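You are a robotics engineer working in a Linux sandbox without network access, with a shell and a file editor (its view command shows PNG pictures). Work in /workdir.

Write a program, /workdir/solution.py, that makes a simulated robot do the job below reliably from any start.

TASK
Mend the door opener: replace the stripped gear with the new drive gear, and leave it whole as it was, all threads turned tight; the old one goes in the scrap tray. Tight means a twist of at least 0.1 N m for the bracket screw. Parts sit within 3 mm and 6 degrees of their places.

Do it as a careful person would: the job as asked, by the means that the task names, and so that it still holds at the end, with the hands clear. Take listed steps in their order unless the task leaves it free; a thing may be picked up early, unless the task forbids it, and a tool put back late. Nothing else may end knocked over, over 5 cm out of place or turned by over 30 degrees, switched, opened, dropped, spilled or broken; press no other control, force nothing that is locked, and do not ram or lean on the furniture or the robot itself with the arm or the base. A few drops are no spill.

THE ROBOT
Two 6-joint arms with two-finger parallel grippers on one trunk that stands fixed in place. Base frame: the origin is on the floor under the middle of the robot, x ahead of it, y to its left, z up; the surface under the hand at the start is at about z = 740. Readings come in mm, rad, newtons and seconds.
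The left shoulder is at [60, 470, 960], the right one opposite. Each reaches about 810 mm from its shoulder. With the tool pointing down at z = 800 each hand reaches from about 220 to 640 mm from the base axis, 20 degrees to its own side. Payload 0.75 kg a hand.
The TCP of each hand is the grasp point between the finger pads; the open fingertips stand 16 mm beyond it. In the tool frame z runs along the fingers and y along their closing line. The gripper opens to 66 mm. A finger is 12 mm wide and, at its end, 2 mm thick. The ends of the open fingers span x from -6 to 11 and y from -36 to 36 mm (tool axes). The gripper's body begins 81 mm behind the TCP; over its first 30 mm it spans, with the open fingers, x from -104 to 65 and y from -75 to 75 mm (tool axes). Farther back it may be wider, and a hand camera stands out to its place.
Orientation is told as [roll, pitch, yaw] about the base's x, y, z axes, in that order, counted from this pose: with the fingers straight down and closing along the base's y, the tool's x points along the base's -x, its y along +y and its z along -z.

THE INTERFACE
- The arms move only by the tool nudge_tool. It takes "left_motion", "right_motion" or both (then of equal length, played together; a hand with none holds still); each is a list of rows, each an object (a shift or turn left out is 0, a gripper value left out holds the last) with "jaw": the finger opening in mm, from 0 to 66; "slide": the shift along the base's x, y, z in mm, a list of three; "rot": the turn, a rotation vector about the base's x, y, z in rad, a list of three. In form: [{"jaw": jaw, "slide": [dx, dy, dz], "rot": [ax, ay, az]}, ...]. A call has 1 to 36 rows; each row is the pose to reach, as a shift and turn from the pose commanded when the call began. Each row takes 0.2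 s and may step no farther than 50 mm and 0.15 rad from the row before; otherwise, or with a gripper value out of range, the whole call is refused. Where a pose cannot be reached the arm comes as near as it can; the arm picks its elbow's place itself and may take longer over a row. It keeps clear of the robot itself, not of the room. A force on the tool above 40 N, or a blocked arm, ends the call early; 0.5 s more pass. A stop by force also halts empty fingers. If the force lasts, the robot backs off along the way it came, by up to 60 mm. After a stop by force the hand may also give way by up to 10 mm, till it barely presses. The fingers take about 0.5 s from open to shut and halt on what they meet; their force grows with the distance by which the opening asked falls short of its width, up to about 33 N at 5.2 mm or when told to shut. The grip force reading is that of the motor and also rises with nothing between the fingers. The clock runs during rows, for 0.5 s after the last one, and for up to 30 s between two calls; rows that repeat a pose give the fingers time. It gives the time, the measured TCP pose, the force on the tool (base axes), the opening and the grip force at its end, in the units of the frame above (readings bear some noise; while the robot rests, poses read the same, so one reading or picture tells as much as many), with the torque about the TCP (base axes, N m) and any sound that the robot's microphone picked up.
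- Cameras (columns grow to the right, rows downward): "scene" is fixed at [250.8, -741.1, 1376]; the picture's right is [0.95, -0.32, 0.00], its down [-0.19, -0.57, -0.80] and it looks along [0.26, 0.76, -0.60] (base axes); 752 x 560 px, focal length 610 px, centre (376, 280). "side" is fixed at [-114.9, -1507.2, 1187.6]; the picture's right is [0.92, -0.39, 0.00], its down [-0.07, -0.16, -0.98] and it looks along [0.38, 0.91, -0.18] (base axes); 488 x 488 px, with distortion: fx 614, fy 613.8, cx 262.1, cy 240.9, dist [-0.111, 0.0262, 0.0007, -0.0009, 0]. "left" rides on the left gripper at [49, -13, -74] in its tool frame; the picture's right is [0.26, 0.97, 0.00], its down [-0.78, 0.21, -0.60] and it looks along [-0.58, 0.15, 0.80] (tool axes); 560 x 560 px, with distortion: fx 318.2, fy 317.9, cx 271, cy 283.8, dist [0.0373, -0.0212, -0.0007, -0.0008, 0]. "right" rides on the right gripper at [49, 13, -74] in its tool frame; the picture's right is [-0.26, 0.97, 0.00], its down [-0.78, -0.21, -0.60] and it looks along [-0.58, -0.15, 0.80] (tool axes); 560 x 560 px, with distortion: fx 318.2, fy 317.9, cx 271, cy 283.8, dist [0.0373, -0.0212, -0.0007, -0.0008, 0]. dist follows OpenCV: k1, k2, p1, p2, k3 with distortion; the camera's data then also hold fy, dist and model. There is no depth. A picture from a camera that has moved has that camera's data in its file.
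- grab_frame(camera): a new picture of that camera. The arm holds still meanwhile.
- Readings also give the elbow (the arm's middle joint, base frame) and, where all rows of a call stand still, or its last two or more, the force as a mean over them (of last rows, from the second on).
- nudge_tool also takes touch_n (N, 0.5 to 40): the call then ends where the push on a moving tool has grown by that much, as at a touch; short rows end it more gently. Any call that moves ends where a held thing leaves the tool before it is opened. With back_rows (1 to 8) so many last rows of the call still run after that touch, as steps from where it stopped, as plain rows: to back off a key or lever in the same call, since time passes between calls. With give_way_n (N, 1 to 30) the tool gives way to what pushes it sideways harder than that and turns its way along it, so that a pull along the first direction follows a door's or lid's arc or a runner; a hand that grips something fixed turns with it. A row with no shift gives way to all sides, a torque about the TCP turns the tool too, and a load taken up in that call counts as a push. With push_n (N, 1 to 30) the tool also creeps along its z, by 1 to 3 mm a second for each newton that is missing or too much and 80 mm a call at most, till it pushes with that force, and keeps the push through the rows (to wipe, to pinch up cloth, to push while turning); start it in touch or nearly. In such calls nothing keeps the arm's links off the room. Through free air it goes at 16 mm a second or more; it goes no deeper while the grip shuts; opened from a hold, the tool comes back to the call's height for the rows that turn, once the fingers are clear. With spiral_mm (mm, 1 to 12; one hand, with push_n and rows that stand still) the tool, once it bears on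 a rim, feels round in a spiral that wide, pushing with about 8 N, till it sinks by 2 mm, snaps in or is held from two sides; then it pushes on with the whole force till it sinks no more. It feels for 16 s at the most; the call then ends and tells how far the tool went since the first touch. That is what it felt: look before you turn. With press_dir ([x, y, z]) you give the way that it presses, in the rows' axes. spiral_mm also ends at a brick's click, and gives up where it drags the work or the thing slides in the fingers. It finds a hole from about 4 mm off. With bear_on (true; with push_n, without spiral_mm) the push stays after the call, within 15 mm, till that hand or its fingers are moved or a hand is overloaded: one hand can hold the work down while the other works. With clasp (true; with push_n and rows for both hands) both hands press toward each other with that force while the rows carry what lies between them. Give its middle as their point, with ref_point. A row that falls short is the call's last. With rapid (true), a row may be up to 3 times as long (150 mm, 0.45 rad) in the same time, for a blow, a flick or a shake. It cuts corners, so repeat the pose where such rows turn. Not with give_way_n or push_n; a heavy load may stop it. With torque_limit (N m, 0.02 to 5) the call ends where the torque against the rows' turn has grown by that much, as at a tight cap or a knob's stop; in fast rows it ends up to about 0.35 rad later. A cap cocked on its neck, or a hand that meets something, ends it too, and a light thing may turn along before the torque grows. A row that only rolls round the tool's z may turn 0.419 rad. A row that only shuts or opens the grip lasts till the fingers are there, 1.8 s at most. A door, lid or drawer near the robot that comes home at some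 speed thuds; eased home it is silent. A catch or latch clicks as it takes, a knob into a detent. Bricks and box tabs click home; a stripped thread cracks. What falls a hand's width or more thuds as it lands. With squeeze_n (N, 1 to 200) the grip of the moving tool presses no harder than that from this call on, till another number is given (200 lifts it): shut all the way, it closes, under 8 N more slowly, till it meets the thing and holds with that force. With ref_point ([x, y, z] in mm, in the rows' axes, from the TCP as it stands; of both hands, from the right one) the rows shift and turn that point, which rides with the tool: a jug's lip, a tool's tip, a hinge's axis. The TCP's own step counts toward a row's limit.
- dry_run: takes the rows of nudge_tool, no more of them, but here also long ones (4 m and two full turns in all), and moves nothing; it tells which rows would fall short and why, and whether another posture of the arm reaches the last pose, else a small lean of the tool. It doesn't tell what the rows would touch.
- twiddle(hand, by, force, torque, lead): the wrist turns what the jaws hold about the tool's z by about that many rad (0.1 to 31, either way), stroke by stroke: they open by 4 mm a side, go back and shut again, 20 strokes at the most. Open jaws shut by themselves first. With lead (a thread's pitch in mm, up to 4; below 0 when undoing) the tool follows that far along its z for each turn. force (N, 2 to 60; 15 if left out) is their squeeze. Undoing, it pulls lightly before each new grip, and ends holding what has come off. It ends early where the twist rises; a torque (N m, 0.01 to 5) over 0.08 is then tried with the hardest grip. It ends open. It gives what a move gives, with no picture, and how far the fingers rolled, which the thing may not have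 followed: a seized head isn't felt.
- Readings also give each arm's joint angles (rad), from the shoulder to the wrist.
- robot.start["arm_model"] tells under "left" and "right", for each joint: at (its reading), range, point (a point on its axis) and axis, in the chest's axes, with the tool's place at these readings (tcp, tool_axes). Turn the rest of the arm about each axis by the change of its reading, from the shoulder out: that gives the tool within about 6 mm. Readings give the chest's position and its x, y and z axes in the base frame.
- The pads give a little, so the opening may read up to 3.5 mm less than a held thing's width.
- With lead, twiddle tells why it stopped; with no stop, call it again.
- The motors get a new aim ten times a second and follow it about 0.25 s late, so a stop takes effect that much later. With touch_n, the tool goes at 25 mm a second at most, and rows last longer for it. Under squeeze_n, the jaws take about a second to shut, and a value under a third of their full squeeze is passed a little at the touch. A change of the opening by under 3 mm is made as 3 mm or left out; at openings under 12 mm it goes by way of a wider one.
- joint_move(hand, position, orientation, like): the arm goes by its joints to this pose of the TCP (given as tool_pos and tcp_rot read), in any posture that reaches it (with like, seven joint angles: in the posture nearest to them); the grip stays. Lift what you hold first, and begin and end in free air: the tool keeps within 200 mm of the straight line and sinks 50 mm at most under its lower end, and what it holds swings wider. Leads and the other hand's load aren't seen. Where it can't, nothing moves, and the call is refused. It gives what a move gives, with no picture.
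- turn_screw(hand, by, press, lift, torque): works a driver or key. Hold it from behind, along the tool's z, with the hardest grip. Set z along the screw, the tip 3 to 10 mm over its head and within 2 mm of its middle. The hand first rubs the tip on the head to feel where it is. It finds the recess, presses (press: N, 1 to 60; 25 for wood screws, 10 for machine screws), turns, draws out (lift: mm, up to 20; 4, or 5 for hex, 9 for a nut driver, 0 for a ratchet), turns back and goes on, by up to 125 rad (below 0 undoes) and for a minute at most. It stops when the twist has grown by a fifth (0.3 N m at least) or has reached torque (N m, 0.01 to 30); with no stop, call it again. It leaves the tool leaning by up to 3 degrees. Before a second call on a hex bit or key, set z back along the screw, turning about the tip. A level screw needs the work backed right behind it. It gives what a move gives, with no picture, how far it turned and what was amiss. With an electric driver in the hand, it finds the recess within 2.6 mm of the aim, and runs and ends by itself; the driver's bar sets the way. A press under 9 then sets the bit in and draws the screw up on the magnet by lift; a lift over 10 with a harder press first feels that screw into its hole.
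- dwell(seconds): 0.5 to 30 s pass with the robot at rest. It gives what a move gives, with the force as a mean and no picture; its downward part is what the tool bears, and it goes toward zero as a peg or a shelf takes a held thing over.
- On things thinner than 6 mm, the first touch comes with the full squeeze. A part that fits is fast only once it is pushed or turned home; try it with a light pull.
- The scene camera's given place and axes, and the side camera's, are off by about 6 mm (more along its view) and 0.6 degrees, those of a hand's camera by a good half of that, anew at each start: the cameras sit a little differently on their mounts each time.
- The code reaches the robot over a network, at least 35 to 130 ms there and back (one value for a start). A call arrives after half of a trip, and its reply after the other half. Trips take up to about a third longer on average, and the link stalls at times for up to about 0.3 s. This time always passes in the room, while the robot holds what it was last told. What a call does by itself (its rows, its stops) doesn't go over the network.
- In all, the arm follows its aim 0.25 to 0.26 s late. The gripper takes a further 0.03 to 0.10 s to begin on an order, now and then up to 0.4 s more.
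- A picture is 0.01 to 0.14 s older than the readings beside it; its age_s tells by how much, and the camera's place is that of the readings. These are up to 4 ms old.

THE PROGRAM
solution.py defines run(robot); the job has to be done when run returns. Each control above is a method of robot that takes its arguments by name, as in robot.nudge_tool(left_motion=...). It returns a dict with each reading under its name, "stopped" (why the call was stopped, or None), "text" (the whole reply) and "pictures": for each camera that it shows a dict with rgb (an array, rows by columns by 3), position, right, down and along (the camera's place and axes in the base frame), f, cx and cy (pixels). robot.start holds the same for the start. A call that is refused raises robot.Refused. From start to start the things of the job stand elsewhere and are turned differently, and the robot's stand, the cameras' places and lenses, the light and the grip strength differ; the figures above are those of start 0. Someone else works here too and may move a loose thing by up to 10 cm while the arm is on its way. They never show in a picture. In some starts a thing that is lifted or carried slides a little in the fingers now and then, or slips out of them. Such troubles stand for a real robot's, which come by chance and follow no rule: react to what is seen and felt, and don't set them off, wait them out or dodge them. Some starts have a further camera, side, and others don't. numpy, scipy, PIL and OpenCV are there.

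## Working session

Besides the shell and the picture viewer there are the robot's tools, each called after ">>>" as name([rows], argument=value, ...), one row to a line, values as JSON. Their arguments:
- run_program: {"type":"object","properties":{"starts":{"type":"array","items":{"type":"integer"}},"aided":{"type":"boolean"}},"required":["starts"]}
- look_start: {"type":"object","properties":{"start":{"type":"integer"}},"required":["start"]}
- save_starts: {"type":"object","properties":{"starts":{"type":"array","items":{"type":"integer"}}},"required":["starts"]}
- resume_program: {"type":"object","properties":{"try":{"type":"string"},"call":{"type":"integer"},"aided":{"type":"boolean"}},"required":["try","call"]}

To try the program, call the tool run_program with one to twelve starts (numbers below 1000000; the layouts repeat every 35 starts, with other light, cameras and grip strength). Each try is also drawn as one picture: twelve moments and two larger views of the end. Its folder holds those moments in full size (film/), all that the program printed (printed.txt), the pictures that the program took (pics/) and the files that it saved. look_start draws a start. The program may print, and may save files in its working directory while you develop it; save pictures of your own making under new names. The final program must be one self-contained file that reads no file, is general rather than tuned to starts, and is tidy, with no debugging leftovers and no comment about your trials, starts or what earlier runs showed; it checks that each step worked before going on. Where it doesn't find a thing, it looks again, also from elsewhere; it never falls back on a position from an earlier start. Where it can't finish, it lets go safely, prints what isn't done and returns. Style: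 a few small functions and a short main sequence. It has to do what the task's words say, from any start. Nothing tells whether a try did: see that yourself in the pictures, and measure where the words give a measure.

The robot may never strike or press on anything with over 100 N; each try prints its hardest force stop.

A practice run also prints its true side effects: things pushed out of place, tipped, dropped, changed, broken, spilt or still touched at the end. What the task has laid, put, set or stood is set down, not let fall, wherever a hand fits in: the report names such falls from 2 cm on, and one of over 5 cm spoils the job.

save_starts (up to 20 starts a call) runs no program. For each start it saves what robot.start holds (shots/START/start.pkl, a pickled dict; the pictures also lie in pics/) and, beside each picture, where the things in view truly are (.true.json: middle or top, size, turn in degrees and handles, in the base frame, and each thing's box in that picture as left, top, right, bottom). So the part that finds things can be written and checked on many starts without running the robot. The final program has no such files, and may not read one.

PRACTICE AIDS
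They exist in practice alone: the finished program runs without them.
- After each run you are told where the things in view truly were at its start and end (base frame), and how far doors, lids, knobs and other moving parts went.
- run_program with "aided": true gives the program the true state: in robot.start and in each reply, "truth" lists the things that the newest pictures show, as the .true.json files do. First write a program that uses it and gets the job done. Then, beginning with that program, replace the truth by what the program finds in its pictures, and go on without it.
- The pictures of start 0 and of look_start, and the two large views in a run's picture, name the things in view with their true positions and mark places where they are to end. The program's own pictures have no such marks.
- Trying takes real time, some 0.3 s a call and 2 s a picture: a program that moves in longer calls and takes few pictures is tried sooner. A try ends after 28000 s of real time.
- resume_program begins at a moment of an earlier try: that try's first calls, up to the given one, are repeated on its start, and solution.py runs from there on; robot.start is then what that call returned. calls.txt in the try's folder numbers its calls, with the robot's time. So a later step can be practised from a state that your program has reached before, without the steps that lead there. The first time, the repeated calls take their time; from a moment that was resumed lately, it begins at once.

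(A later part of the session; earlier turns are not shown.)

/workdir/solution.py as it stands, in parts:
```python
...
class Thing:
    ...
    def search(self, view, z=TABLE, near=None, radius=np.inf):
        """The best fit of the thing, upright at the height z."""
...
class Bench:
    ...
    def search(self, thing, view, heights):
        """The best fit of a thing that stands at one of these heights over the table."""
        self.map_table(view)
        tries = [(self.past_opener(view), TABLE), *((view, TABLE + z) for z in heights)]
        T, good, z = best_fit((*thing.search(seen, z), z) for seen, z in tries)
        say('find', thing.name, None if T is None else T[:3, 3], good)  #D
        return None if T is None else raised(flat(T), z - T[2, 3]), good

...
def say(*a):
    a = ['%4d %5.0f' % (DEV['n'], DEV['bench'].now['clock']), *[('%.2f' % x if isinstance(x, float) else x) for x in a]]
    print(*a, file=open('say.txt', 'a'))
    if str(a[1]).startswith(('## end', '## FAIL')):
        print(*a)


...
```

```bash
cd /workdir/dev; cat p/g_screws.py p/h_driver.py
```

```text
# ---------------------------------------------------------------- turning a screw by hand

RISE, PITCH, STROKE = 6, 1, 2.8
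LEAD = PITCH * STROKE / np.pi


def leaning(arm, p, angle):
    """The pose with the fingertips at p and the wrist at that angle, leaning outward no more than the reach needs."""
    poses = [pose(p, pointing(heading(p - arm.shoulder), tilt)) for tilt in np.arange(0, .3, .01)]
    T = next((T for T in poses if norm(arm.stretch(T @ pose(-UP * TIPS))) < 584), poses[-1])
    return T @ level((0, 0, 0), angle) @ pose(-TIPS)


def visit(bench, name):
    """Bring the nearer hand over a screw. Gives that arm, and the place of the head when it is seated."""
    seated = apply(bench.opener.T, SCREWS[name])
    arm = bench.nearest(pose(seated))
    arm.jaw(30, 1)
    arm.travel(leaning(arm, seated + UP * 25, 0))
    arm.view()
    return arm, seated


def head_height(arm, seated):
    """How far a screw's head stands over its seat, as seen from two sides; None if it is not upright in its hole."""
    arm.jaw(30, 1)
    arm.go(leaning(arm, seated + UP * 25, arm.wrist()), free=False)
    for angles in ((-1.3, 1.3), (.8, -.8), (-1.7, .3)):
        T, doubt, seen = pose(seated + UP * RISE / 2), spread(1, 1, 4, .01, .01, .01), 0
        for angle in angles:
            arm.roll(angle - arm.wrist())
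            view = arm.view()
            T, good, doubt = fit(view, HEAD, T, T[:3, 3], doubt + spread(.4, .4, .2, 0, 0, 0), reaches=(8, 5, 3, 2, 2))
            seen += view.located * good
            say('  head', T[:3, 3] - seated, good, view.located); tell(arm.bench, 'bracket screw')  #D
        if seen > 1.4:
            return T[2, 3] - seated[2]


def pinch_head(arm, p, angle, squeeze):
    """Pinch a head with the fingertips at p and the wrist at that angle."""
    arm.jaw(21, 1)
    arm.go(leaning(arm, p + UP * 16, arm.wrist()), free=False)
    arm.roll(angle - arm.wrist())
    arm.go(leaning(arm, p + UP * 8, arm.wrist()), free=False)
    for _ in range(3):
        arm.land(TIPS, p, 4.5, 2, .8)
        if apply(arm.true(), TIPS)[2] < p[2] + 1.8:
            break
    arm.jaw(0, 3, squeeze_n=squeeze)


def stroke(arm, p, way, squeeze, legs):
    """Pinch a head and roll it, inward if way is 1. Tells whether the fingers stayed on it and round its middle."""
    pinch_head(arm, p, -way * STROKE, squeeze)
    a = apply(arm.true(), TIPS) - p  #D
    for leg in range(legs):
        arm.roll((way * STROKE - arm.wrist()) / (legs - leg), 0 if leg else 3)
        say('  stroke', a, apply(arm.true(), TIPS) - p, arm.get('ft_force'), arm.get('finger_gap'))  #D
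        if arm.get('finger_gap') < 8 or norm((apply(arm.true(), TIPS) - p)[:2]) > 5.3:
            arm.jaw(21)
            arm.go(raised(arm.true(), 12), free=False)
            return False
    return True


def spin(bench, name, way):
    """Run a screw in to its seat (way 1) or out of its thread (way -1) with the fingers.

    The head's height and the strokes so far tell how many are left; one more is added to be sure.
    """
    (arm, seated), height, gone, finished = visit(bench, name), 0, 0, False
    for _ in range(10):
        before, height = height, head_height(arm, seated)
        if height is None and way < 0:
            return
        if height is None:
            raise Missed(f'the {name} screw is not in its hole')
        left = max(height if way > 0 else RISE - min(height + .6, gone), 0)
        if finished and left < (1.2 if abs(height - before) > .5 else 2.6):
            return
        strokes = 4 if left > 4.5 else int(left / LEAD) + 2
        styles = [(9, 4) if way > 0 and left - k * LEAD < 1.5 else (200, 1) if way < 0 and height < 2 else (14, 1)
                  for k in range(strokes)]
        held = next((k for k, style in enumerate(styles) if not stroke(arm, seated - UP, way, *style)), strokes)
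        gone, finished = gone + held * LEAD, left <= 4.5 and (held == strokes or way > 0)
    raise Failed(f'the {name} screw does not turn')
# ---------------------------------------------------------------- tightening with the screwdriver

HANDLE, SLEEVE, BIT, SLANT, SWEEP, TIGHT = 132, 189.3, 4.5, .43, .9, .27


def sight_driver(arm):
    """Look down on the block and note its place. Gives the screwdriver's axis if it stands there as expected."""
    block, driver = arm.bench.block, arm.bench.driver
    was = block.T
    arm.travel(arm.within_reach(was @ HOLSTER @ pose((0, 25, 260), pointing(0))))
    view = arm.view()
    T, good = block.search(view, TABLE, block.T, 130)
    say('block', gap_to(block.T, T)[:3], good); tell(arm.bench, 'screw block', 'screwdriver')  #D
    if good > .5:
        block.T = flat(T)
    else:
        arm.bench.find(block)
    driver.T = block.T @ HOLSTER
    ends = [P[:3, 3] - driver.T[:3, 3] for P in view.patches(yellow, driver.T[2, 3] + 195, (34, 34))]
    axis = min(ends, key=norm, default=np.full(3, 99))
    say('driver', axis)  #D
    if good < .5 or norm((block.T - was)[:2, 3]) > 25 or norm(axis[:2]) > 18:
        raise Missed('the screwdriver was not seen standing in its block')
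    return axis


def take_driver(bench):
    """Draw the screwdriver out of its block, with the hand tilted against it. Gives the arm."""
    arm, driver = bench.nearest(bench.driver.T), bench.driver
    arm.jaw(64, 1)
    axis, ahead = sight_driver(arm), heading(driver.T[:3, 3] - arm.shoulder)
    square = (heading(driver.T[:, 0]) - ahead + np.pi / 4) % (np.pi / 2) - np.pi / 4
    driver.T = pose(driver.T[:3, 3], turn(np.cross(UP, axis / norm(axis))) @ turn(UP * (ahead + square)))
    grip = pose(UP * HANDLE, pointing(0, SLANT)) @ pose((-2, 0, 0))
    hand = driver.T @ grip
    arm.go(raised(hand, 115))
    arm.go(hand, 12)
    arm.settle(hand, 1.5)
    arm.jaw(0, 3, squeeze_n=200)
    say('pinched', gap_to(hand, arm.true())[:3], arm.get('finger_gap'), arm.get('ft_force'))  #D
    driver.grip, driver.held = grip, inv(raised(grip, (arm.true() - hand)[2, 3]))
    arm.load, driver.places, driver.T, driver.collar = driver, [driver.T], None, None
    arm.go(raised(hand, 85), 8, free=False)
    say('lifted', gap_to(hand, arm.true())[:3], arm.get('finger_gap'), arm.get('ft_force'))  #D
    arm.check_grip()
    return arm


def dark_tip(views, u, span=36):
    """The upper end of the narrow patch near the pixel u that is dark in all these views, if there is one."""
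    x, y = np.maximum(u - span, 0).astype(int)
    light = np.max([view.rgb[y:y + 2 * span, x:x + 2 * span, :3].max(2) for view in views], 0)
    sharp, soft = (cv2.GaussianBlur(light, (0, 0), sigma) for sigma in (1, 3))
    around = cv2.morphologyEx(soft, cv2.MORPH_CLOSE, np.ones((21, 21)))
    at = np.unravel_index(np.argmin(soft / around), soft.shape)
    _, labels = cv2.connectedComponents((sharp < .7 * sharp[at] + .3 * around[at]).astype(np.uint8))
    patch = np.argwhere(labels == labels[at])[:, ::-1]
    end = patch[patch[:, 1] < patch[0, 1] + 12]
    say('dark', end.mean(0) + (x, y), np.ptp(patch, axis=0), soft[at] / around[at])  #D
    if np.ptp(end[:, 0]) < 17 and end[0, 1] > max(at[0] - 12, 0) and soft[at] < .8 * around[at]:
        return end.mean(0) + (x, y)


def collar_length(view, T):
    """The yellow collar's length in the picture: it grows as the screwdriver slants in the fingers."""
    u = np.linspace(*view.project(apply(T, [UP * 60, UP * HANDLE])), 800)
    yellowness = view.colour(u + np.array([[[-3, 0]], [[0, 0]], [[3, 0]]])).sum(0) @ [.5, .5, -1, 0]
    rise = yellowness[12:] - yellowness[:-12]
    return norm(view.ray(u[rise.argmax()]) - view.ray(u[rise.argmin()]))


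def slide_of(view, T):
    """How far the screwdriver has slid down from the pose T, by the end of its sleeve near the picture's border."""
    slides = np.arange(25, -25, -.25)
    u = view.project(apply(T, [[(-10, y, SLEEVE - slide) for slide in slides] for y in (-8.4, 8.4)]))
    r, g, b, _ = view.colour(u).mean(0).T
    slide = slides[np.argmax(np.where(u[..., 1].min(0) > len(view.rgb), slides <= 0, b < .3 * (r + g) - 8))]
    return slide if abs(slide) > 3 else 0


def sight_tip(arm, views):
    """Note how the screwdriver sits in the fingers: roughly by its handle, then by its tip if that is in view."""
    driver, view, tool = arm.load, views[-1], arm.true()
    slide, collar = slide_of(view, tool @ driver.held), collar_length(view, tool @ driver.held)
    swing = 3.7 * (collar + .003 * slide - driver.collar) if driver.collar else 0
    driver.held, driver.collar = about(PINCH, [0, swing, 0]) @ driver.held @ pose(-UP * slide), collar
    say('collar', driver.collar, slide, driver.held[:3, 3])  #D
    now, eye = tool @ driver.held, view.T[:3, 3]
    pinch, bit = apply(tool, PINCH), apply(now, UP * BIT)
    u = dark_tip(views, view.project(bit))
    if u is None:
        return view.project(bit)[1] < 10
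    axis = pinch - eye - view.ray(u) * ((bit - eye) @ now[:3, 2]) / (view.ray(u) @ now[:3, 2])
    driver.held = inv(tool) @ about(pinch, np.cross((pinch - bit) / norm(pinch - bit), axis / norm(axis))) @ now
    say('tip', driver.held[:3, 3], (arm.true() @ driver.held)[:3, 3]); tell(arm.bench, 'screwdriver')  #D
    return True


def hover(arm, T):
    """Hold the screwdriver at the pose T, having seen it against more than one background. Gives the last view."""
    views = []
    for shift in (14, 0, -14, 0):
        arm.travel(arm.within_reach(T @ pose((abs(shift) / 2, shift, abs(shift))) @ inv(arm.load.held), 2))
        views.append(arm.view())
        if not shift and sight_tip(arm, views):
            return views[-1]
    raise Missed('the tip of the screwdriver was not seen')


def pinpoint(view, E, p):
    """Where the view shows the small round mark E that should lie at the point p, and how well."""
    T, good, _ = best_fit(fit(view, E, pose(p), p, spread(4, 4, .1, .01, .01, .01), guess, (5, 3, 2, 2))
                          for guess in sweep(view, E, pose(p), 15, 2, 2) + [pose(p)])
    say('pinpoint', T[:3, 3] - p, good)  #D
    return T[:3, 3], good


def driving(arm, head, angle, height):
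    """The screwdriver's pose over a head, leaning outward no more than the arm's reach needs."""
    for tilt in np.arange(0, .33, .01):
        T = pose(head, pointing(heading(head - arm.shoulder), tilt) @ DOWN) @ level((0, 0, 0), angle)
        if norm(arm.stretch(T @ inv(arm.load.held))) < 592:
            break
    return T @ pose(UP * height)


def drive(arm, head):
    """Bear down on a head and swing the hand round the tip. Tells whether the screw came tight."""
    driver, twists, trim = arm.load, [0], np.zeros(3)
    for angle in np.arange(SWEEP, -SWEEP - .4, -.11):
        trim[2] = max((arm.true() @ driver.held)[2, 3] - head[2], -4)
        T = driving(arm, head + trim, angle, 0)
        arm.go(T @ inv(driver.held), free=False, bear=.025 + .04 * max(twists[-1], 0))
        arm.check_grip()
        trim[:2] += .4 * (head - (arm.true() @ driver.held)[:3, 3])[:2]
        twists.append(arm.get('moment') @ T[:3, 2])
        say('  sweep', angle, (arm.true() @ driver.held)[:3, 3] - head, arm.get('ft_force') @ T[:3, :3], twists[-1], [t['yaw'] for t in DEV.get('truth', []) if t['name'] == 'bracket screw' and abs(t['centre'][1] - head[1]) < 30])  #D
        tight = min(twists[-2:]) > TIGHT or twists[-1] > 1.6 * TIGHT
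        if tight or angle < -SWEEP and twists[-1] < TIGHT / 2:
            break
    for height in range(20, 70, 10):
        arm.go(raised(driving(arm, head, angle + .08, 0), height) @ inv(driver.held), 6, free=False)
        say('  out', (arm.true() @ driver.held)[:3, 3] - head)  #D
        if (arm.true() @ driver.held)[2, 3] > head[2] + 10:
            return tight
    raise Failed('the screwdriver is caught in a screw')


def tighten(bench, name):
    """Tighten a screw with the screwdriver, which is gripped anew when it has turned in the fingers."""
    driver, place = bench.driver, apply(bench.opener.T, SCREWS[name])
    for shift in 3 * SHIFTS:
        if bench.holder() and abs(lean(driver.held) - SLANT) > .11:
            return_driver(bench)
        arm = bench.holder() or take_driver(bench)
        view = hover(arm, driving(arm, apply(bench.opener.T, SCREWS['right']), SWEEP, 22))
        if name != 'right':
            arm.travel(driving(arm, place, SWEEP, 22) @ inv(driver.held))
            view = arm.view()
        head, good = pinpoint(view, HEAD, place)
        head = (head if good > .6 else place) + shift
        say('lean', lean(driving(arm, head, SWEEP, 0)), lean(driving(arm, head, 0, 0)))  #D
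        arm.go(driving(arm, head, SWEEP, 14) @ inv(driver.held))
        arm.land(driver.held[:3, 3], head, 4.5, 4)
        if drive(arm, head):
            return
    raise Failed(f'the {name} screw does not come tight')


def stand_driver(arm):
    """Lower the screwdriver into its hole and let go."""
    block, driver = arm.bench.block, arm.load
    yaw = heading(driver.places[0][:, 0])
    aside = pose((-30 - 6 * driver.misses, 18 + 2 * driver.misses, 0))
    view = hover(arm, level(apply(block.T @ HOLSTER, UP * 92), yaw) @ aside)
    guesses = [block.T, *sweep(view, block.edges, block.T, 60)]
    T, good = best_fit(block.fit(view, guess, (5, 5, 2), (.01, .01)) for guess in guesses)
    say('block', gap_to(block.T, T)[:3], good)  #D
    hole, clear = pinpoint(view, HOLE, apply(flat(T) @ HOLSTER, UP * 65))
    if min(good / .2, clear / .5) < 1:
        raise Missed('the hole in the screwdriver block was not seen')
    block.T = flat(T)
    hand = level(hole - UP * 65, yaw) @ inv(driver.held)
    arm.go(raised(hand, 82))
    arm.land(driver.held[:3, 3], hole + SHIFTS[driver.misses % 6], 6, 8)
    arm.ease(hand, -1)
    arm.press(hand, 5)
    say('stood', gap_to(hand, arm.true())[:3], arm.get('ft_force'))  #D
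    if not -10 < arm.true()[2, 3] - hand[2, 3] < 15:
        arm.go(raised(hand, 90), 8, free=False)
        raise Missed('the screwdriver does not go into its block')
    arm.jaw(60)
    arm.load, driver.T = None, hand @ driver.held
    arm.go(raised(arm.true(), 115), 15, free=False)


def return_driver(bench):
    if bench.holder():
        stand_driver(bench.holder())
    sight_driver(bench.working)
```

```bash
cd /workdir/runs; sed -n '/## 11 /,/## 13 /p' 103_start1049/say.txt | grep "##\|sweep\|lean\|pinpoint\|landed\| tip\|MISS" | awk '/sweep/{n++; if(n%5!=0){last=$0; next}} {if(last!="" && $0!~/sweep/)print last; last=""; print}' | cut -c1-150 | head -130
```

```text
 782  1228 ## 11 tighten the right screw
 799  1261 tip [ 54.3    0.93 120.63] [448.08  -7.96 834.98]
 799  1261 pinpoint [-0.09  0.08  0.  ] 0.87
 799  1261 lean 0.00 0.00
 806  1270     landed [-0.12  1.23 -0.49] [ 6.9  4.8 11. ] 5
 811  1277   sweep 0.46 [-0.17  1.14 -0.47] [ 5.38 -3.94 10.3 ] 0.08 [116.0]
 816  1284   sweep -0.09 [0.44 1.51 0.04] [10.24  2.38  6.4 ] 0.00 [116.0]
 821  1293   sweep -0.64 [ 0.56  0.96 -0.36] [4.37 4.22 1.  ] 0.02 [117.0]
 826  1301   sweep -1.19 [-0.36  1.16 -0.01] [ 0.6  -0.38  2.4 ] 0.39 [91.0]
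 827  1303 ## 12 tighten the left screw
 833  1312 tip [ 52.68   1.33 121.38] [447.82  -5.89 836.24]
 840  1322 pinpoint [0.   0.07 0.  ] 1.00
 840  1322 lean 0.27 0.18
 852  1336     landed [-0.72  1.3   0.71] [-0.5 -0.3  1.7] 10
 857  1341   sweep 0.46 [-0.55  1.14  0.23] [ 1.62 -0.05  2.25] 0.02 [-53.0]
 862  1350   sweep -0.09 [-1.15  1.16  0.93] [17.05  1.36  3.25] -0.00 [-54.0]
 867  1356   sweep -0.64 [-0.29 -3.91  2.89] [-5.68 -5.57  1.74] 0.02 [-54.0]
 870  1359   sweep -0.97 [0.59 2.45 1.54] [ 7.54 12.99  2.07] -0.06 [-54.0]
 880  1375 tip [ 52.47   1.07 121.47] [448.25 -10.9  840.01]
 886  1384 pinpoint [0.04 0.07 0.  ] 1.00
 886  1384 lean 0.27 0.18
 894  1394     landed [0.02 1.4  0.75] [ -9.3 -11.5  -0.9] 6
 896  1395   sweep 0.79 [-0.49  0.43 -0.5 ] [  8.2  -10.8    3.07] 0.04 [-54.0]
 901  1403   sweep 0.24 [0.06 1.17 0.06] [13.56 -4.39  4.83] 0.04 [-54.0]
 906  1412   sweep -0.31 [-3.28 -1.24  2.29] [-4.21 -1.3   0.29] 0.02 [-54.0]
 911  1418   sweep -0.86 [0.57 1.99 1.25] [ 9.83 12.09  1.4 ] 0.03 [-54.0]
 912  1419   sweep -0.97 [-0.62  1.16  2.49] [2.23 3.48 0.65] 0.09 [-54.0]
 922  1434 tip [ 52.4    0.9  121.51] [445.65 -10.73 841.21]
 928  1443 pinpoint [-0.01  0.04  0.  ] 1.00
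 928  1443 lean 0.28 0.18
 940  1457     landed [-0.74  1.65  0.84] [ 0.9 -0.9  5.5] 10
 944  1463   sweep 0.57 [-1.76  1.13  0.18] [ 4.33 -3.59  1.83] 0.09 [-54.0]
 949  1469   sweep 0.02 [ 2.17 -0.46  2.29] [10.56 -0.13  3.67] -0.00 [-54.0]
 954  1474   sweep -0.53 [-0.7   2.08  4.67] [ 1.08  0.67 -0.28] 0.03 [-54.0]
 958  1480   sweep -0.97 [-0.61  0.59  2.35] [-5.55 -9.38  1.16] 0.09 [-54.0]
 968  1495 tip [ 53.32   0.65 121.09] [447.88  -9.85 841.98]
 973  1502 pinpoint [0.14 0.11 0.  ] 1.00
 973  1502 lean 0.27 0.17
 979  1510     landed [ 1.39  0.5  -0.42] [-0.7 -1.2  4.4] 4
 980  1511   sweep 0.90 [ 1.28  0.5  -0.5 ] [-7.87 10.44  4.97] -0.03 [-54.0]
 985  1519   sweep 0.35 [0.8  0.58 0.22] [-0.13  0.22 -0.47] -0.02 [-54.0]
 990  1525   sweep -0.20 [-4.98 -0.68  2.5 ] [-14.98  -3.31  -0.31] 0.01 [-54.0]
 995  1531   sweep -0.75 [-0.11  0.03  3.26] [-1.68 -2.53  0.65] 0.02 [-54.0]
 997  1533   sweep -0.97 [1.03 0.55 1.6 ] [-2.25 -3.61  4.29] 0.03 [-54.0]
1006  1546 tip [ 53.39   0.61 121.06] [446.8  -11.29 840.68]
1012  1555 pinpoint [0.02 0.01 0.  ] 1.00
1012  1555 lean 0.27 0.18
1021  1566     landed [-0.17 -0.15  0.66] [-10.1 -11.6  -1.7] 7
1024  1570   sweep 0.68 [0.23 0.46 0.39] [ 6.7  -8.7   7.05] 0.09 [-54.0]
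1029  1575   sweep 0.13 [0.22 0.53 0.35] [10.86 -1.81  7.35] 0.04 [-54.0]
1034  1580   sweep -0.42 [ 0.3  -0.44  1.61] [8.77 4.65 2.07] -0.03 [-54.0]
1039  1586   sweep -0.97 [1.28 0.25 1.31] [-0.2   0.6   1.14] 0.05 [-54.0]
1048  1599 tip [ 54.38   0.77 120.59] [447.42  -8.65 842.24]
1053  1606 pinpoint [0.01 0.03 0.  ] 1.00
1053  1606 lean 0.26 0.17
1059  1614     landed [-0.4   2.28 -0.38] [ -9.8 -11.2   0.7] 4
1064  1621   sweep 0.46 [-0.63  2.56 -0.06] [12.84 -8.05  3.31] 0.06 [-54.0]
1069  1630   sweep -0.09 [-1.66 -4.    2.13] [-0.59  0.41  2.51] 0.01 [-54.0]
1074  1636   sweep -0.64 [ 2.89 -1.71 -0.33] [2.28 1.21 0.86] 0.02 [-54.0]
1077  1639   sweep -0.97 [ 2.03 -2.28  2.3 ] [ -6.05 -13.61   1.51] 0.06 [-54.0]
1086  1653 tip [ 53.89   0.48 120.83] [448.8   -7.07 840.59]
1093  1662 pinpoint [-0.04  0.06  0.  ] 1.00
1093  1662 lean 0.27 0.17
1100  1671     landed [-0.56  0.52  0.03] [ -8.6 -11.   -1.8] 5
1102  1673   sweep 0.79 [ 0.21  0.53 -0.04] [-4.08  4.1   0.65] 0.05 [-54.0]
1107  1680   sweep 0.24 [0.17 1.05 0.27] [13.63 -3.75  5.28] 0.01 [-54.0]
1112  1686   sweep -0.31 [-0.53 -5.49  2.39] [-14.58  -4.54  -0.12] 0.02 [-55.0]
1117  1693   sweep -0.86 [0.75 1.54 1.02] [ 7.57 11.24  3.43] -0.07 [-54.0]
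1118  1694   sweep -0.97 [0.11 0.91 1.53] [-0.1   1.34  0.42] 0.03 [-54.0]
1129  1710 tip [ 50.41   0.14 122.39] [447.65  -4.22 842.06]
1135  1718 pinpoint [0.06 0.02 0.  ] 1.00
1135  1718 lean 0.28 0.19
1141  1726     landed [0.21 0.65 0.49] [ 4.8  5.  10.6] 4
1145  1730   sweep 0.57 [0.18 1.09 0.43] [ 1.32 -1.74 12.87] 0.08 [-54.0]
1150  1737   sweep 0.02 [-1.83 -0.79  2.39] [-13.21   0.61   0.71] -0.02 [-54.0]
1155  1744   sweep -0.53 [-2.24 -1.13  2.84] [-10.78  -6.78  -0.13] -0.00 [-54.0]
1159  1750   sweep -0.97 [0.42 1.13 1.62] [-1.03 -2.76 -0.27] 0.02 [-54.0]
1170  1766 tip [ 50.82   0.23 122.21] [442.23 -13.1  840.69]
1176  1775 pinpoint [0.08 0.04 0.  ] 1.00
1176  1775 lean 0.28 0.19
1183  1784     landed [1.02 2.25 1.97] [4.9 4.9 6.7] 5
1184  1784   sweep 0.90 [1.47 2.29 1.89] [-5.92  8.76  7.61] -0.10 [-54.0]
1189  1792   sweep 0.35 [-0.89  1.05  0.64] [10.69 -4.01  6.77] 0.05 [-54.0]
1194  1797   sweep -0.20 [-1.16  1.19  0.92] [-8.99 -1.82 10.62] 0.02 [-54.0]
1199  1802   sweep -0.75 [ 5.66 -2.76 -0.6 ] [-0.66 -1.96  0.9 ] 0.03 [-54.0]
1201  1805   sweep -0.97 [ 5.33 -2.21 -0.53] [ 7.71 11.56  4.28] -0.08 [-54.0]
1210  1819 tip [ 51.6    0.31 121.87] [446.17 -13.13 841.57]
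1216  1828 pinpoint [0.02 0.02 0.  ] 1.00
1216  1828 lean 0.28 0.18
1223  1836     landed [1.21 0.43 0.54] [4.4 3.9 7.3] 5
1226  1840   sweep 0.68 [1.38 0.65 0.64] [ 2.06 -3.63  3.71] 0.01 [-54.0]
1231  1846   sweep 0.13 [-1.68 -1.39  2.57] [-13.57   1.71  -0.97] -0.00 [-55.0]
1236  1852   sweep -0.42 [-0.81  0.39  3.07] [-0.63 -0.83  1.1 ] 0.01 [-55.0]
1241  1858   sweep -0.97 [1.33 1.4  1.68] [ 7.71 13.21  2.44] -0.05 [-55.0]
1250  1871 tip [ 44.72  -0.32 124.67] [444.64  -3.15 839.88]
1257  1881 pinpoint [0.03 0.07 0.  ] 0.94
1257  1881 lean 0.30 0.23
1262  1888     landed [ 0.17 -0.17  1.99] [-5.7 -8.   1.3] 3
1267  1893   sweep 0.46 [1.08 1.24 1.99] [11.47 -6.91  5.06] 0.00 [-55.0]
1272  1899   sweep -0.09 [1.27 0.44 1.97] [11.79  0.67  2.59] 0.01 [-55.0]
1277  1904   sweep -0.64 [ 1.34 -0.54  1.13] [-7.2  -8.31 -1.18] 0.11 [-61.0]
1282  1913   sweep -1.19 [3.16 1.81 2.4 ] [ 2.79 -1.18 12.13] 0.40 [-89.0]
1283  1915 ## 13 put the screwdriver back
```

```bash
cd /workdir/dev; grep -h "free spot" ../runs/103_*/say.txt | awk '{print $(NF-2)}' | tr -d '[' | sort -n | uniq -c | head -8; for d in ../runs/103_*; do python3 - "$d" <<'E'
import re,sys
t=open(sys.argv[1]+'/say.txt').read()
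e=float(re.search(r' edge ([\d.]+)',t)[1]); xs=[float(x) for x in re.findall(r'free spot [a-z ]+ [\d.]+ \[\s*([\d.]+)',t)]
print(sys.argv[1][-4:], 'edge',e,'least margin',min(xs)-e, end=' | ')
E
done; echo; rm -rf p_103; cp -r p p_103; python3 mp.py final; python3 lint.py; cp ../solution.py final_103.py; diff final_099.py final_103.py; wc -l ../solution.py
```

```text
      1 258.
      1 270.
      1 282.
      4 294.
     12 306.
      4 318.
      3 330.
      7 342.
1019 edge 172.0 least margin 86.0 | 1026 edge 242.0 least margin 52.0 | 1031 edge 202.0 least margin 68.0 | 1034 edge 258.0 least margin 48.0 | 1037 edge 266.0 least margin 64.0 | 1043 edge 252.0 least margin 54.0 | 1047 edge 254.0 least margin 64.0 | 1049 edge 246.0 least margin 60.0 | 1050 edge 252.0 least margin 54.0 | 1051 edge 258.0 least margin 48.0 | 1052 edge 250.0 least margin 56.0 | 1057 edge 250.0 least margin 44.0 | 
unused def run
nodoc turn
nodoc turn_of
nodoc pose
nodoc apply
nodoc moved
nodoc raised
nodoc heading
nodoc lean
nodoc level
nodoc flat
nodoc first
nodoc spread
red 176 unused ['b']
nodoc red
blue 180 unused ['g']
nodoc blue
nodoc cream
nodoc yellow
nodoc brown
nodoc white
nodoc grey
nodoc line
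nodoc ring
nodoc oblong
nodoc toothed
nodoc placed
nodoc best_fit
nodoc make_things
nodoc finger_outline
nodoc finger_bulk
nodoc spot_aslant
nodoc let_go
set_down 1149 unused ['part']
nodoc set_down
nodoc return_driver
nodoc park
nodoc scrap
nodoc refit
nodoc go_home
nodoc plan
nodoc run
nodoc __init__
nodoc project
nodoc ray
nodoc colour
nodoc shows
nodoc __init__
nodoc __init__
nodoc get
nodoc joints
nodoc wrist
nodoc reading
nodoc reading_at
nodoc joints_at
nodoc within_reach
nodoc room
nodoc follow
nodoc settle
nodoc travel_alone
nodoc jaw
nodoc holds
nodoc check_grip
nodoc rock
nodoc __init__
nodoc call
nodoc picture
nodoc nearest
nodoc holder
nodoc on_shaft
nodoc seat
nodoc scene
nodoc map_table
nodoc cheapest
nodoc fault
nodoc lift
[(25, 'make_things'), (24, 'survey'), (23, 'stand_driver'), (22, 'free_spot'), (22, 'fit'), (21, 'spin'), (21, 'go'), (19, 'take'), (19, 'land'), (18, 'tighten'), (18, 'take_driver'), (18, 'plan')] 165
790c790,791
<         self.working, self.heard, self.table = self.right, '', np.zeros(MAP.shape[:2], bool)
---
>         self.table, self.edge = np.zeros(MAP.shape[:2], bool), PLATFORM[0]
>         self.working, self.heard = self.right, ''
897a899,907
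> def front_edge(bench, arm):
>     """The x at which the table ends toward the robot: a long, straight step from grey to brown, seen from above."""
>     arm.travel(pose((300, 130 * arm.side, 1050), pointing(0, -.2)))
>     r, _, b = arm.view().plan(TABLE)
>     tint, x = (r - b) / (r + b + 1), MAP[0, :-8, 0]
>     length = 2 * ((tint[:, 8:] - tint[:, :-8] > .14) & (r[:, :-8] > 0)).sum(0)
>     return x[(length > 240) & (x < bench.opener.T[0, 3] - 90)].max(initial=PLATFORM[0])
> 
> 
920a931
>     bench.edge = front_edge(bench, bench.right)
959c970,971
<     inside = 2 * cv2.distanceTransform(bench.table.astype(np.uint8), cv2.DIST_L2, 3)[::6, ::6].ravel()
---
>     table = bench.table & (MAP[..., 0] > bench.edge)
>     inside = 2 * cv2.distanceTransform(table.astype(np.uint8), cv2.DIST_L2, 3)[::6, ::6].ravel()
1589 ../solution.py
```

>>> run_program(starts=[1059,1060,1061,1062,1063,1064,1065,1066,1067,1068,1069,1070])

```text
start 1059: the program ran to its end; ended at 1577 s after 911 calls; force stops 0; side effects: none; picture: runs/104_start1059/film.png
truly, at the start (base frame, mm): new drive gear middle [350.0, 224.0, 755.0], turned -66.0 degrees; bearing bracket middle [400.0, -40.0, 818.0], turned -90.0 degrees; chain sprocket middle [400.0, -40.0, 833.0], turned -90.0 degrees; bracket screw middle [400.0, 18.0, 811.0], turned -90.0 degrees; bracket screw middle [400.0, -98.0, 811.0], turned -90.0 degrees; shaft cap middle [400.0, -40.0, 851.0], turned -90.0 degrees; stripped gear middle [400.0, -40.0, 789.0], turned -90.0 degrees; scrap tray inside top [476.0, -228.0, 744.0], turned -8.0 degrees; cross screwdriver middle [318.0, -344.0, 848.0], turned -108.0 degrees; screw block middle [315.0, -280.0, 775.0], turned -90.0 degrees; scrap tray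 middle [476.0, -228.0, 754.0], turned -98.0 degrees; leaflet middle [705.0, -40.0, 873.0], turned -92.0 degrees
truly, at the end (base frame, mm): new drive gear middle [400.0, -40.0, 789.0], turned -78.0 degrees; bearing bracket middle [400.0, -39.0, 818.0], turned -91.0 degrees; chain sprocket middle [400.0, -40.0, 833.0], turned -92.0 degrees; bracket screw middle [400.0, 18.0, 811.0], turned -161.0 degrees; bracket screw middle [400.0, -98.0, 811.0], turned -162.0 degrees; shaft cap middle [400.0, -40.0, 851.0], turned -92.0 degrees; stripped gear middle [478.0, -232.0, 759.0], turned -153.0 degrees; scrap tray inside top [476.0, -228.0, 744.0], turned -8.0 degrees; cross screwdriver middle [312.0, -346.0, 848.0], turned -39.0 degrees; screw block middle [315.0, -280.0, 775.0], turned -90.0 degrees; scrap tray middle [476.0, -228.0, 754.0], turned -98.0 degrees
The new gear is in, and the opener is whole again.

start 1060: the program ran to its end; ended at 1931 s after 1164 calls; force stops 0; side effects: none; picture: runs/104_start1060/film.png
truly, at the start (base frame, mm): new drive gear middle [523.0, 304.0, 755.0], turned 75.0 degrees; bearing bracket middle [400.0, 10.0, 818.0], turned -90.0 degrees; chain sprocket middle [400.0, 10.0, 833.0], turned -90.0 degrees; bracket screw middle [400.0, 68.0, 811.0], turned -90.0 degrees; bracket screw middle [400.0, -48.0, 811.0], turned -90.0 degrees; shaft cap middle [400.0, 10.0, 851.0], turned -90.0 degrees; stripped gear middle [400.0, 10.0, 789.0], turned -90.0 degrees; scrap tray inside top [634.0, -214.0, 744.0], turned -9.0 degrees; cross screwdriver middle [335.0, -335.0, 848.0], turned -112.0 degrees; screw block middle [337.0, -271.0, 775.0], turned -94.0 degrees; scrap tray middle [634.0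, -214.0, 754.0], turned -99.0 degrees
truly, at the end (base frame, mm): new drive gear middle [400.0, 10.0, 789.0], turned 2.0 degrees; bearing bracket middle [400.0, 10.0, 818.0], turned -90.0 degrees; chain sprocket middle [400.0, 10.0, 833.0], turned -88.0 degrees; bracket screw middle [400.0, 68.0, 811.0], turned 142.0 degrees; bracket screw middle [400.0, -48.0, 811.0], turned -115.0 degrees; shaft cap middle [400.0, 10.0, 851.0], turned -111.0 degrees; stripped gear middle [637.0, -211.0, 759.0], turned -121.0 degrees; scrap tray inside top [634.0, -214.0, 744.0], turned -9.0 degrees; cross screwdriver middle [335.0, -339.0, 848.0], turned -165.0 degrees; screw block middle [337.0, -271.0, 775.0], turned -94.0 degrees
The new gear is in, and the opener is whole again.

start 1061: the program ran to its end; ended at 1564 s after 983 calls; force stops 0; side effects: none; picture: runs/104_start1061/film.png
truly, at the start (base frame, mm): new drive gear middle [670.0, 300.0, 755.0], turned -31.0 degrees; bearing bracket middle [450.0, -90.0, 818.0], turned -90.0 degrees; chain sprocket middle [450.0, -90.0, 833.0], turned -90.0 degrees; bracket screw middle [450.0, -148.0, 811.0], turned -90.0 degrees; shaft cap middle [450.0, -90.0, 851.0], turned -90.0 degrees; stripped gear middle [450.0, -90.0, 789.0], turned -90.0 degrees; scrap tray inside top [519.0, -331.0, 744.0], turned -7.0 degrees; cross screwdriver middle [352.0, -446.0, 848.0], turned -130.0 degrees; screw block middle [373.0, -386.0, 775.0], turned -112.0 degrees; scrap tray middle [519.0, -331.0, 754.0], turned -97.0 degrees
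truly, at the end (base frame, mm): new drive gear middle [450.0, -90.0, 789.0], turned -71.0 degrees; bearing bracket middle [450.0, -90.0, 818.0], turned -91.0 degrees; chain sprocket middle [450.0, -90.0, 833.0], turned -92.0 degrees; bracket screw middle [450.0, -148.0, 811.0], turned -146.0 degrees; shaft cap middle [450.0, -90.0, 851.0], turned -91.0 degrees; stripped gear middle [519.0, -332.0, 759.0], turned -77.0 degrees; scrap tray inside top [519.0, -331.0, 744.0], turned -7.0 degrees; cross screwdriver middle [346.0, -443.0, 848.0], turned -76.0 degrees; screw block middle [373.0, -386.0, 775.0], turned -113.0 degrees; scrap tray middle [519.0, -331.0, 754.0], turned -97.0 degrees
The new gear is in, and the opener is whole again.

start 1062: the program ran to its end; ended at 1640 s after 975 calls; force stops 0; side effects: none; picture: runs/104_start1062/film.png
truly, at the start (base frame, mm): new drive gear middle [508.0, 221.0, 755.0], turned 101.0 degrees; bearing bracket middle [350.0, 60.0, 818.0], turned -90.0 degrees; chain sprocket middle [350.0, 60.0, 833.0], turned -90.0 degrees; bracket screw middle [350.0, 118.0, 811.0], turned -90.0 degrees; bracket screw middle [350.0, 2.0, 811.0], turned -90.0 degrees; shaft cap middle [350.0, 60.0, 851.0], turned -90.0 degrees; stripped gear middle [350.0, 60.0, 789.0], turned -90.0 degrees; scrap tray inside top [496.0, -139.0, 744.0], turned -2.0 degrees; cross screwdriver middle [341.0, -289.0, 848.0], turned -120.0 degrees; screw block middle [352.0, -227.0, 775.0], turned -102.0 degrees; scrap tray middle [496.0, -139.0, 754.0], turned -92.0 degrees; leaflet middle [714.0, 93.0, 873.0], turned -80.0 degrees
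truly, at the end (base frame, mm): new drive gear middle [350.0, 59.0, 789.0], turned 59.0 degrees; bearing bracket middle [350.0, 59.0, 818.0], turned -91.0 degrees; chain sprocket middle [350.0, 61.0, 833.0], turned -91.0 degrees; bracket screw middle [350.0, 118.0, 811.0], turned -156.0 degrees; bracket screw middle [350.0, 2.0, 811.0], turned -102.0 degrees; shaft cap middle [350.0, 60.0, 851.0], turned -90.0 degrees; stripped gear middle [502.0, -146.0, 759.0], turned -113.0 degrees; scrap tray inside top [496.0, -139.0, 744.0], turned -2.0 degrees; cross screwdriver middle [338.0, -285.0, 848.0], turned -94.0 degrees; screw block middle [351.0, -227.0, 775.0], turned -103.0 degrees; scrap tray middle [496.0, -139.0, 754.0], turned -92.0 degrees
The new gear is in, and the opener is whole again.

start 1063: the program ran to its end; ended at 1421 s after 916 calls; force stops 1, the hardest at 40 N; side effects: none; picture: runs/104_start1063/film.png
truly, at the start (base frame, mm): new drive gear middle [551.0, 277.0, 755.0], turned 89.0 degrees; bearing bracket middle [350.0, 60.0, 818.0], turned -90.0 degrees; chain sprocket middle [350.0, 60.0, 833.0], turned -90.0 degrees; bracket screw middle [350.0, 118.0, 811.0], turned -90.0 degrees; bracket screw middle [350.0, 2.0, 811.0], turned -90.0 degrees; shaft cap middle [350.0, 60.0, 851.0], turned -90.0 degrees; stripped gear middle [350.0, 60.0, 789.0], turned -90.0 degrees; scrap tray inside top [476.0, -155.0, 744.0], turned -33.0 degrees; cross screwdriver middle [334.0, -264.0, 848.0], turned -98.0 degrees; screw block middle [320.0, -202.0, 775.0], turned -80.0 degrees; scrap tray middle [476.0, -155.0, 754.0], turned -123.0 degrees
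truly, at the end (base frame, mm): new drive gear middle [350.0, 60.0, 789.0], turned 17.0 degrees; bearing bracket middle [351.0, 60.0, 818.0], turned -89.0 degrees; chain sprocket middle [350.0, 60.0, 833.0], turned -91.0 degrees; bracket screw middle [350.0, 118.0, 811.0], turned 175.0 degrees; bracket screw middle [350.0, 2.0, 811.0], turned -139.0 degrees; shaft cap middle [350.0, 60.0, 851.0], turned -90.0 degrees; stripped gear middle [480.0, -157.0, 759.0], turned -94.0 degrees; scrap tray inside top [476.0, -155.0, 744.0], turned -33.0 degrees; cross screwdriver middle [334.0, -264.0, 848.0], turned -84.0 degrees; screw block middle [320.0, -202.0, 775.0], turned -80.0 degrees; scrap tray middle [476.0, -155.0, 754.0], turned -123.0 degrees
The new gear is in, and the opener is whole again.

start 1064: the program ran to its end; ended at 1553 s after 993 calls; force stops 0; side effects: none; picture: runs/104_start1064/film.png
truly, at the start (base frame, mm): new drive gear middle [644.0, 134.0, 755.0], turned 132.0 degrees; bearing bracket middle [450.0, 60.0, 818.0], turned -90.0 degrees; chain sprocket middle [450.0, 60.0, 833.0], turned -90.0 degrees; bracket screw middle [450.0, 118.0, 811.0], turned -90.0 degrees; bracket screw middle [450.0, 2.0, 811.0], turned -90.0 degrees; shaft cap middle [450.0, 60.0, 851.0], turned -90.0 degrees; stripped gear middle [450.0, 60.0, 789.0], turned -90.0 degrees; scrap tray inside top [632.0, -132.0, 744.0], turned -12.0 degrees; cross screwdriver middle [331.0, -310.0, 848.0], turned -109.0 degrees; screw block middle [329.0, -247.0, 775.0], turned -91.0 degrees; scrap tray middle [632.0, -132.0, 754.0], turned -102.0 degrees
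truly, at the end (base frame, mm): new drive gear middle [450.0, 60.0, 789.0], turned 142.0 degrees; bearing bracket middle [450.0, 60.0, 818.0], turned -91.0 degrees; chain sprocket middle [450.0, 60.0, 833.0], turned -84.0 degrees; bracket screw middle [450.0, 118.0, 811.0], turned -144.0 degrees; bracket screw middle [450.0, 2.0, 811.0], turned -103.0 degrees; shaft cap middle [450.0, 60.0, 851.0], turned -84.0 degrees; stripped gear middle [636.0, -129.0, 759.0], turned -114.0 degrees; scrap tray inside top [632.0, -132.0, 744.0], turned -12.0 degrees; cross screwdriver middle [324.0, -311.0, 848.0], turned -41.0 degrees; screw block middle [329.0, -247.0, 775.0], turned -91.0 degrees
The new gear is in, and the opener is whole again.

start 1065: the program ran to its end; ended at 1453 s after 948 calls; force stops 0; side effects: none; picture: runs/104_start1065/film.png
truly, at the start (base frame, mm): new drive gear middle [464.0, 322.0, 755.0], turned -63.0 degrees; bearing bracket middle [400.0, 60.0, 818.0], turned -90.0 degrees; chain sprocket middle [400.0, 60.0, 833.0], turned -90.0 degrees; bracket screw middle [400.0, 118.0, 811.0], turned -90.0 degrees; bracket screw middle [400.0, 2.0, 811.0], turned -90.0 degrees; shaft cap middle [400.0, 60.0, 851.0], turned -90.0 degrees; stripped gear middle [400.0, 60.0, 789.0], turned -90.0 degrees; scrap tray inside top [529.0, -180.0, 744.0], turned 1.0 degrees; cross screwdriver middle [404.0, -317.0, 848.0], turned -94.0 degrees; screw block middle [386.0, -256.0, 775.0], turned -76.0 degrees; scrap tray middle [529.0, -180.0, 754.0], turned -89.0 degrees
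truly, at the end (base frame, mm): new drive gear middle [400.0, 60.0, 789.0], turned -95.0 degrees; bearing bracket middle [401.0, 60.0, 818.0], turned -89.0 degrees; chain sprocket middle [400.0, 60.0, 833.0], turned -85.0 degrees; bracket screw middle [400.0, 118.0, 811.0], turned -114.0 degrees; bracket screw middle [400.0, 2.0, 811.0], turned -178.0 degrees; shaft cap middle [400.0, 60.0, 851.0], turned -87.0 degrees; stripped gear middle [536.0, -181.0, 759.0], turned -97.0 degrees; scrap tray inside top [529.0, -180.0, 744.0], turned 2.0 degrees; cross screwdriver middle [396.0, -320.0, 848.0], turned -24.0 degrees; screw block middle [385.0, -257.0, 775.0], turned -76.0 degrees; scrap tray middle [529.0, -180.0, 754.0], turned -88.0 degrees
The new gear is in, and the opener is whole again.

start 1066: the program ran to its end; ended at 842 s after 521 calls; force stops 1, the hardest at 47 N; side effects: none; picture: runs/104_start1066/film.png
truly, at the start (base frame, mm): new drive gear middle [462.0, 263.0, 755.0], turned -57.0 degrees; bearing bracket middle [400.0, 10.0, 818.0], turned -90.0 degrees; chain sprocket middle [400.0, 10.0, 833.0], turned -90.0 degrees; bracket screw middle [400.0, 68.0, 811.0], turned -90.0 degrees; bracket screw middle [400.0, -48.0, 811.0], turned -90.0 degrees; shaft cap middle [400.0, 10.0, 851.0], turned -90.0 degrees; stripped gear middle [400.0, 10.0, 789.0], turned -90.0 degrees; scrap tray inside top [435.0, -196.0, 744.0], turned 2.0 degrees; cross screwdriver middle [327.0, -304.0, 848.0], turned -99.0 degrees; screw block middle [313.0, -242.0, 775.0], turned -81.0 degrees; scrap tray middle [435.0, -196.0, 754.0], turned -88.0 degrees
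truly, at the end (base frame, mm): new drive gear middle [462.0, 263.0, 755.0], turned -57.0 degrees; bearing bracket middle [334.0, 283.0, 746.0], turned -13.0 degrees; chain sprocket middle [276.0, 142.0, 748.0], turned -94.0 degrees; bracket screw middle [281.0, 292.0, 747.0], turned -106.0 degrees; bracket screw middle [395.0, 273.0, 747.0], turned -11.0 degrees; shaft cap middle [286.0, 11.0, 748.0], turned -100.0 degrees; stripped gear middle [400.0, 10.0, 789.0], turned -90.0 degrees; scrap tray inside top [435.0, -196.0, 744.0], turned 2.0 degrees; cross screwdriver middle [327.0, -304.0, 848.0], turned -99.0 degrees; screw block middle [313.0, -242.0, 775.0], turned -81.0 degrees; scrap tray middle [435.0, -196.0, 754.0], turned -88.0 degrees
Trying again: the sprocket is not where it was.
Stopped: the sprocket was not found. Not done: take off the bracket, put the stripped gear in the tray, fit the new gear, put the bracket back, run in the right screw, run in the left screw, tighten the right screw, tighten the left screw, put the screwdriver back, put the sprocket back, put the cap back, clear the hands

start 1067: the program ran to its end; ended at 1541 s after 925 calls; force stops 0; side effects: none; picture: runs/104_start1067/film.png
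truly, at the start (base frame, mm): new drive gear middle [431.0, 427.0, 755.0], turned 90.0 degrees; bearing bracket middle [400.0, 60.0, 818.0], turned -90.0 degrees; chain sprocket middle [400.0, 60.0, 833.0], turned -90.0 degrees; bracket screw middle [400.0, 118.0, 811.0], turned -90.0 degrees; bracket screw middle [400.0, 2.0, 811.0], turned -90.0 degrees; shaft cap middle [400.0, 60.0, 851.0], turned -90.0 degrees; stripped gear middle [400.0, 60.0, 789.0], turned -90.0 degrees; scrap tray inside top [552.0, -148.0, 744.0], turned -28.0 degrees; cross screwdriver middle [362.0, -322.0, 848.0], turned -135.0 degrees; screw block middle [388.0, -264.0, 775.0], turned -117.0 degrees; scrap tray middle [552.0, -148.0, 754.0], turned -118.0 degrees
truly, at the end (base frame, mm): new drive gear middle [400.0, 60.0, 789.0], turned 7.0 degrees; bearing bracket middle [400.0, 60.0, 818.0], turned -91.0 degrees; chain sprocket middle [400.0, 60.0, 833.0], turned -87.0 degrees; bracket screw middle [400.0, 118.0, 811.0], turned -149.0 degrees; bracket screw middle [400.0, 2.0, 811.0], turned 125.0 degrees; shaft cap middle [400.0, 60.0, 851.0], turned -87.0 degrees; stripped gear middle [556.0, -148.0, 759.0], turned -95.0 degrees; scrap tray inside top [552.0, -148.0, 744.0], turned -28.0 degrees; cross screwdriver middle [357.0, -323.0, 848.0], turned -39.0 degrees; screw block middle [389.0, -264.0, 775.0], turned -117.0 degrees
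The new gear is in, and the opener is whole again.

start 1068: the program ran to its end; ended at 1550 s after 946 calls; force stops 0; side effects: none; picture: runs/104_start1068/film.png
truly, at the start (base frame, mm): new drive gear middle [447.0, 272.0, 755.0], turned 172.0 degrees; bearing bracket middle [400.0, 10.0, 818.0], turned -90.0 degrees; chain sprocket middle [400.0, 10.0, 833.0], turned -90.0 degrees; bracket screw middle [400.0, 68.0, 811.0], turned -90.0 degrees; bracket screw middle [400.0, -48.0, 811.0], turned -90.0 degrees; shaft cap middle [400.0, 10.0, 851.0], turned -90.0 degrees; stripped gear middle [400.0, 10.0, 789.0], turned -90.0 degrees; scrap tray inside top [581.0, -247.0, 744.0], turned -28.0 degrees; cross screwdriver middle [325.0, -353.0, 848.0], turned -127.0 degrees; screw block middle [343.0, -293.0, 775.0], turned -109.0 degrees; scrap tray middle [581.0, -247.0, 754.0], turned -118.0 degrees
truly, at the end (base frame, mm): new drive gear middle [400.0, 9.0, 789.0], turned 148.0 degrees; bearing bracket middle [400.0, 10.0, 818.0], turned -89.0 degrees; chain sprocket middle [400.0, 10.0, 833.0], turned -90.0 degrees; bracket screw middle [400.0, 68.0, 811.0], turned -142.0 degrees; bracket screw middle [400.0, -48.0, 811.0], turned -72.0 degrees; shaft cap middle [400.0, 10.0, 851.0], turned -91.0 degrees; stripped gear middle [582.0, -242.0, 759.0], turned -141.0 degrees; scrap tray inside top [581.0, -247.0, 744.0], turned -28.0 degrees; cross screwdriver middle [325.0, -354.0, 848.0], turned -148.0 degrees; screw block middle [343.0, -293.0, 775.0], turned -110.0 degrees
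Trying again: the right arm was stopped on its way.
Trying again: the scrap tray has moved.
The new gear is in, and the opener is whole again.

start 1069: the program ran to its end; ended at 1526 s after 968 calls; force stops 0; side effects: none; picture: runs/104_start1069/film.png
truly, at the start (base frame, mm): new drive gear middle [603.0, 188.0, 755.0], turned 148.0 degrees; bearing bracket middle [450.0, 60.0, 818.0], turned -90.0 degrees; chain sprocket middle [450.0, 60.0, 833.0], turned -90.0 degrees; bracket screw middle [450.0, 118.0, 811.0], turned -90.0 degrees; bracket screw middle [450.0, 2.0, 811.0], turned -90.0 degrees; shaft cap middle [450.0, 60.0, 851.0], turned -90.0 degrees; stripped gear middle [450.0, 60.0, 789.0], turned -90.0 degrees; scrap tray inside top [586.0, -123.0, 744.0], turned -8.0 degrees; cross screwdriver middle [447.0, -215.0, 848.0], turned -94.0 degrees; screw block middle [428.0, -154.0, 775.0], turned -76.0 degrees; scrap tray middle [586.0, -123.0, 754.0], turned -98.0 degrees
truly, at the end (base frame, mm): new drive gear middle [450.0, 60.0, 789.0], turned 110.0 degrees; bearing bracket middle [450.0, 61.0, 818.0], turned -91.0 degrees; chain sprocket middle [450.0, 60.0, 833.0], turned -83.0 degrees; bracket screw middle [450.0, 118.0, 811.0], turned -146.0 degrees; bracket screw middle [450.0, 2.0, 811.0], turned -111.0 degrees; shaft cap middle [450.0, 60.0, 851.0], turned -83.0 degrees; stripped gear middle [586.0, -116.0, 759.0], turned -71.0 degrees; scrap tray inside top [586.0, -123.0, 744.0], turned -8.0 degrees; cross screwdriver middle [446.0, -214.0, 848.0], turned -74.0 degrees; screw block middle [428.0, -154.0, 775.0], turned -76.0 degrees
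Trying again: the new gear is not in the hand.
Trying again: the shaft cap has moved.
The new gear is in, and the opener is whole again.

start 1070: the program ran to its end; ended at 1535 s after 952 calls; force stops 0; side effects: none; picture: runs/104_start1070/film.png
truly, at the start (base frame, mm): new drive gear middle [594.0, 290.0, 755.0], turned 73.0 degrees; bearing bracket middle [450.0, -40.0, 818.0], turned -90.0 degrees; chain sprocket middle [450.0, -40.0, 833.0], turned -90.0 degrees; bracket screw middle [450.0, 18.0, 811.0], turned -90.0 degrees; bracket screw middle [450.0, -98.0, 811.0], turned -90.0 degrees; shaft cap middle [450.0, -40.0, 851.0], turned -90.0 degrees; stripped gear middle [450.0, -40.0, 789.0], turned -90.0 degrees; scrap tray inside top [498.0, -275.0, 744.0], turned -14.0 degrees; cross screwdriver middle [356.0, -325.0, 848.0], turned -99.0 degrees; screw block middle [343.0, -264.0, 775.0], turned -81.0 degrees; scrap tray middle [498.0, -275.0, 754.0], turned -104.0 degrees
truly, at the end (base frame, mm): new drive gear middle [450.0, -40.0, 789.0], turned 45.0 degrees; bearing bracket middle [450.0, -40.0, 818.0], turned -91.0 degrees; chain sprocket middle [450.0, -40.0, 833.0], turned -95.0 degrees; bracket screw middle [450.0, 18.0, 811.0], turned -140.0 degrees; bracket screw middle [450.0, -98.0, 811.0], turned -129.0 degrees; shaft cap middle [450.0, -40.0, 851.0], turned -94.0 degrees; stripped gear middle [501.0, -270.0, 759.0], turned -155.0 degrees; scrap tray inside top [498.0, -275.0, 744.0], turned -14.0 degrees; cross screwdriver middle [349.0, -327.0, 848.0], turned -32.0 degrees; screw block middle [343.0, -264.0, 775.0], turned -81.0 degrees; scrap tray middle [498.0, -275.0, 754.0], turned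 -104.0 degrees
The new gear is in, and the opener is whole again.
```

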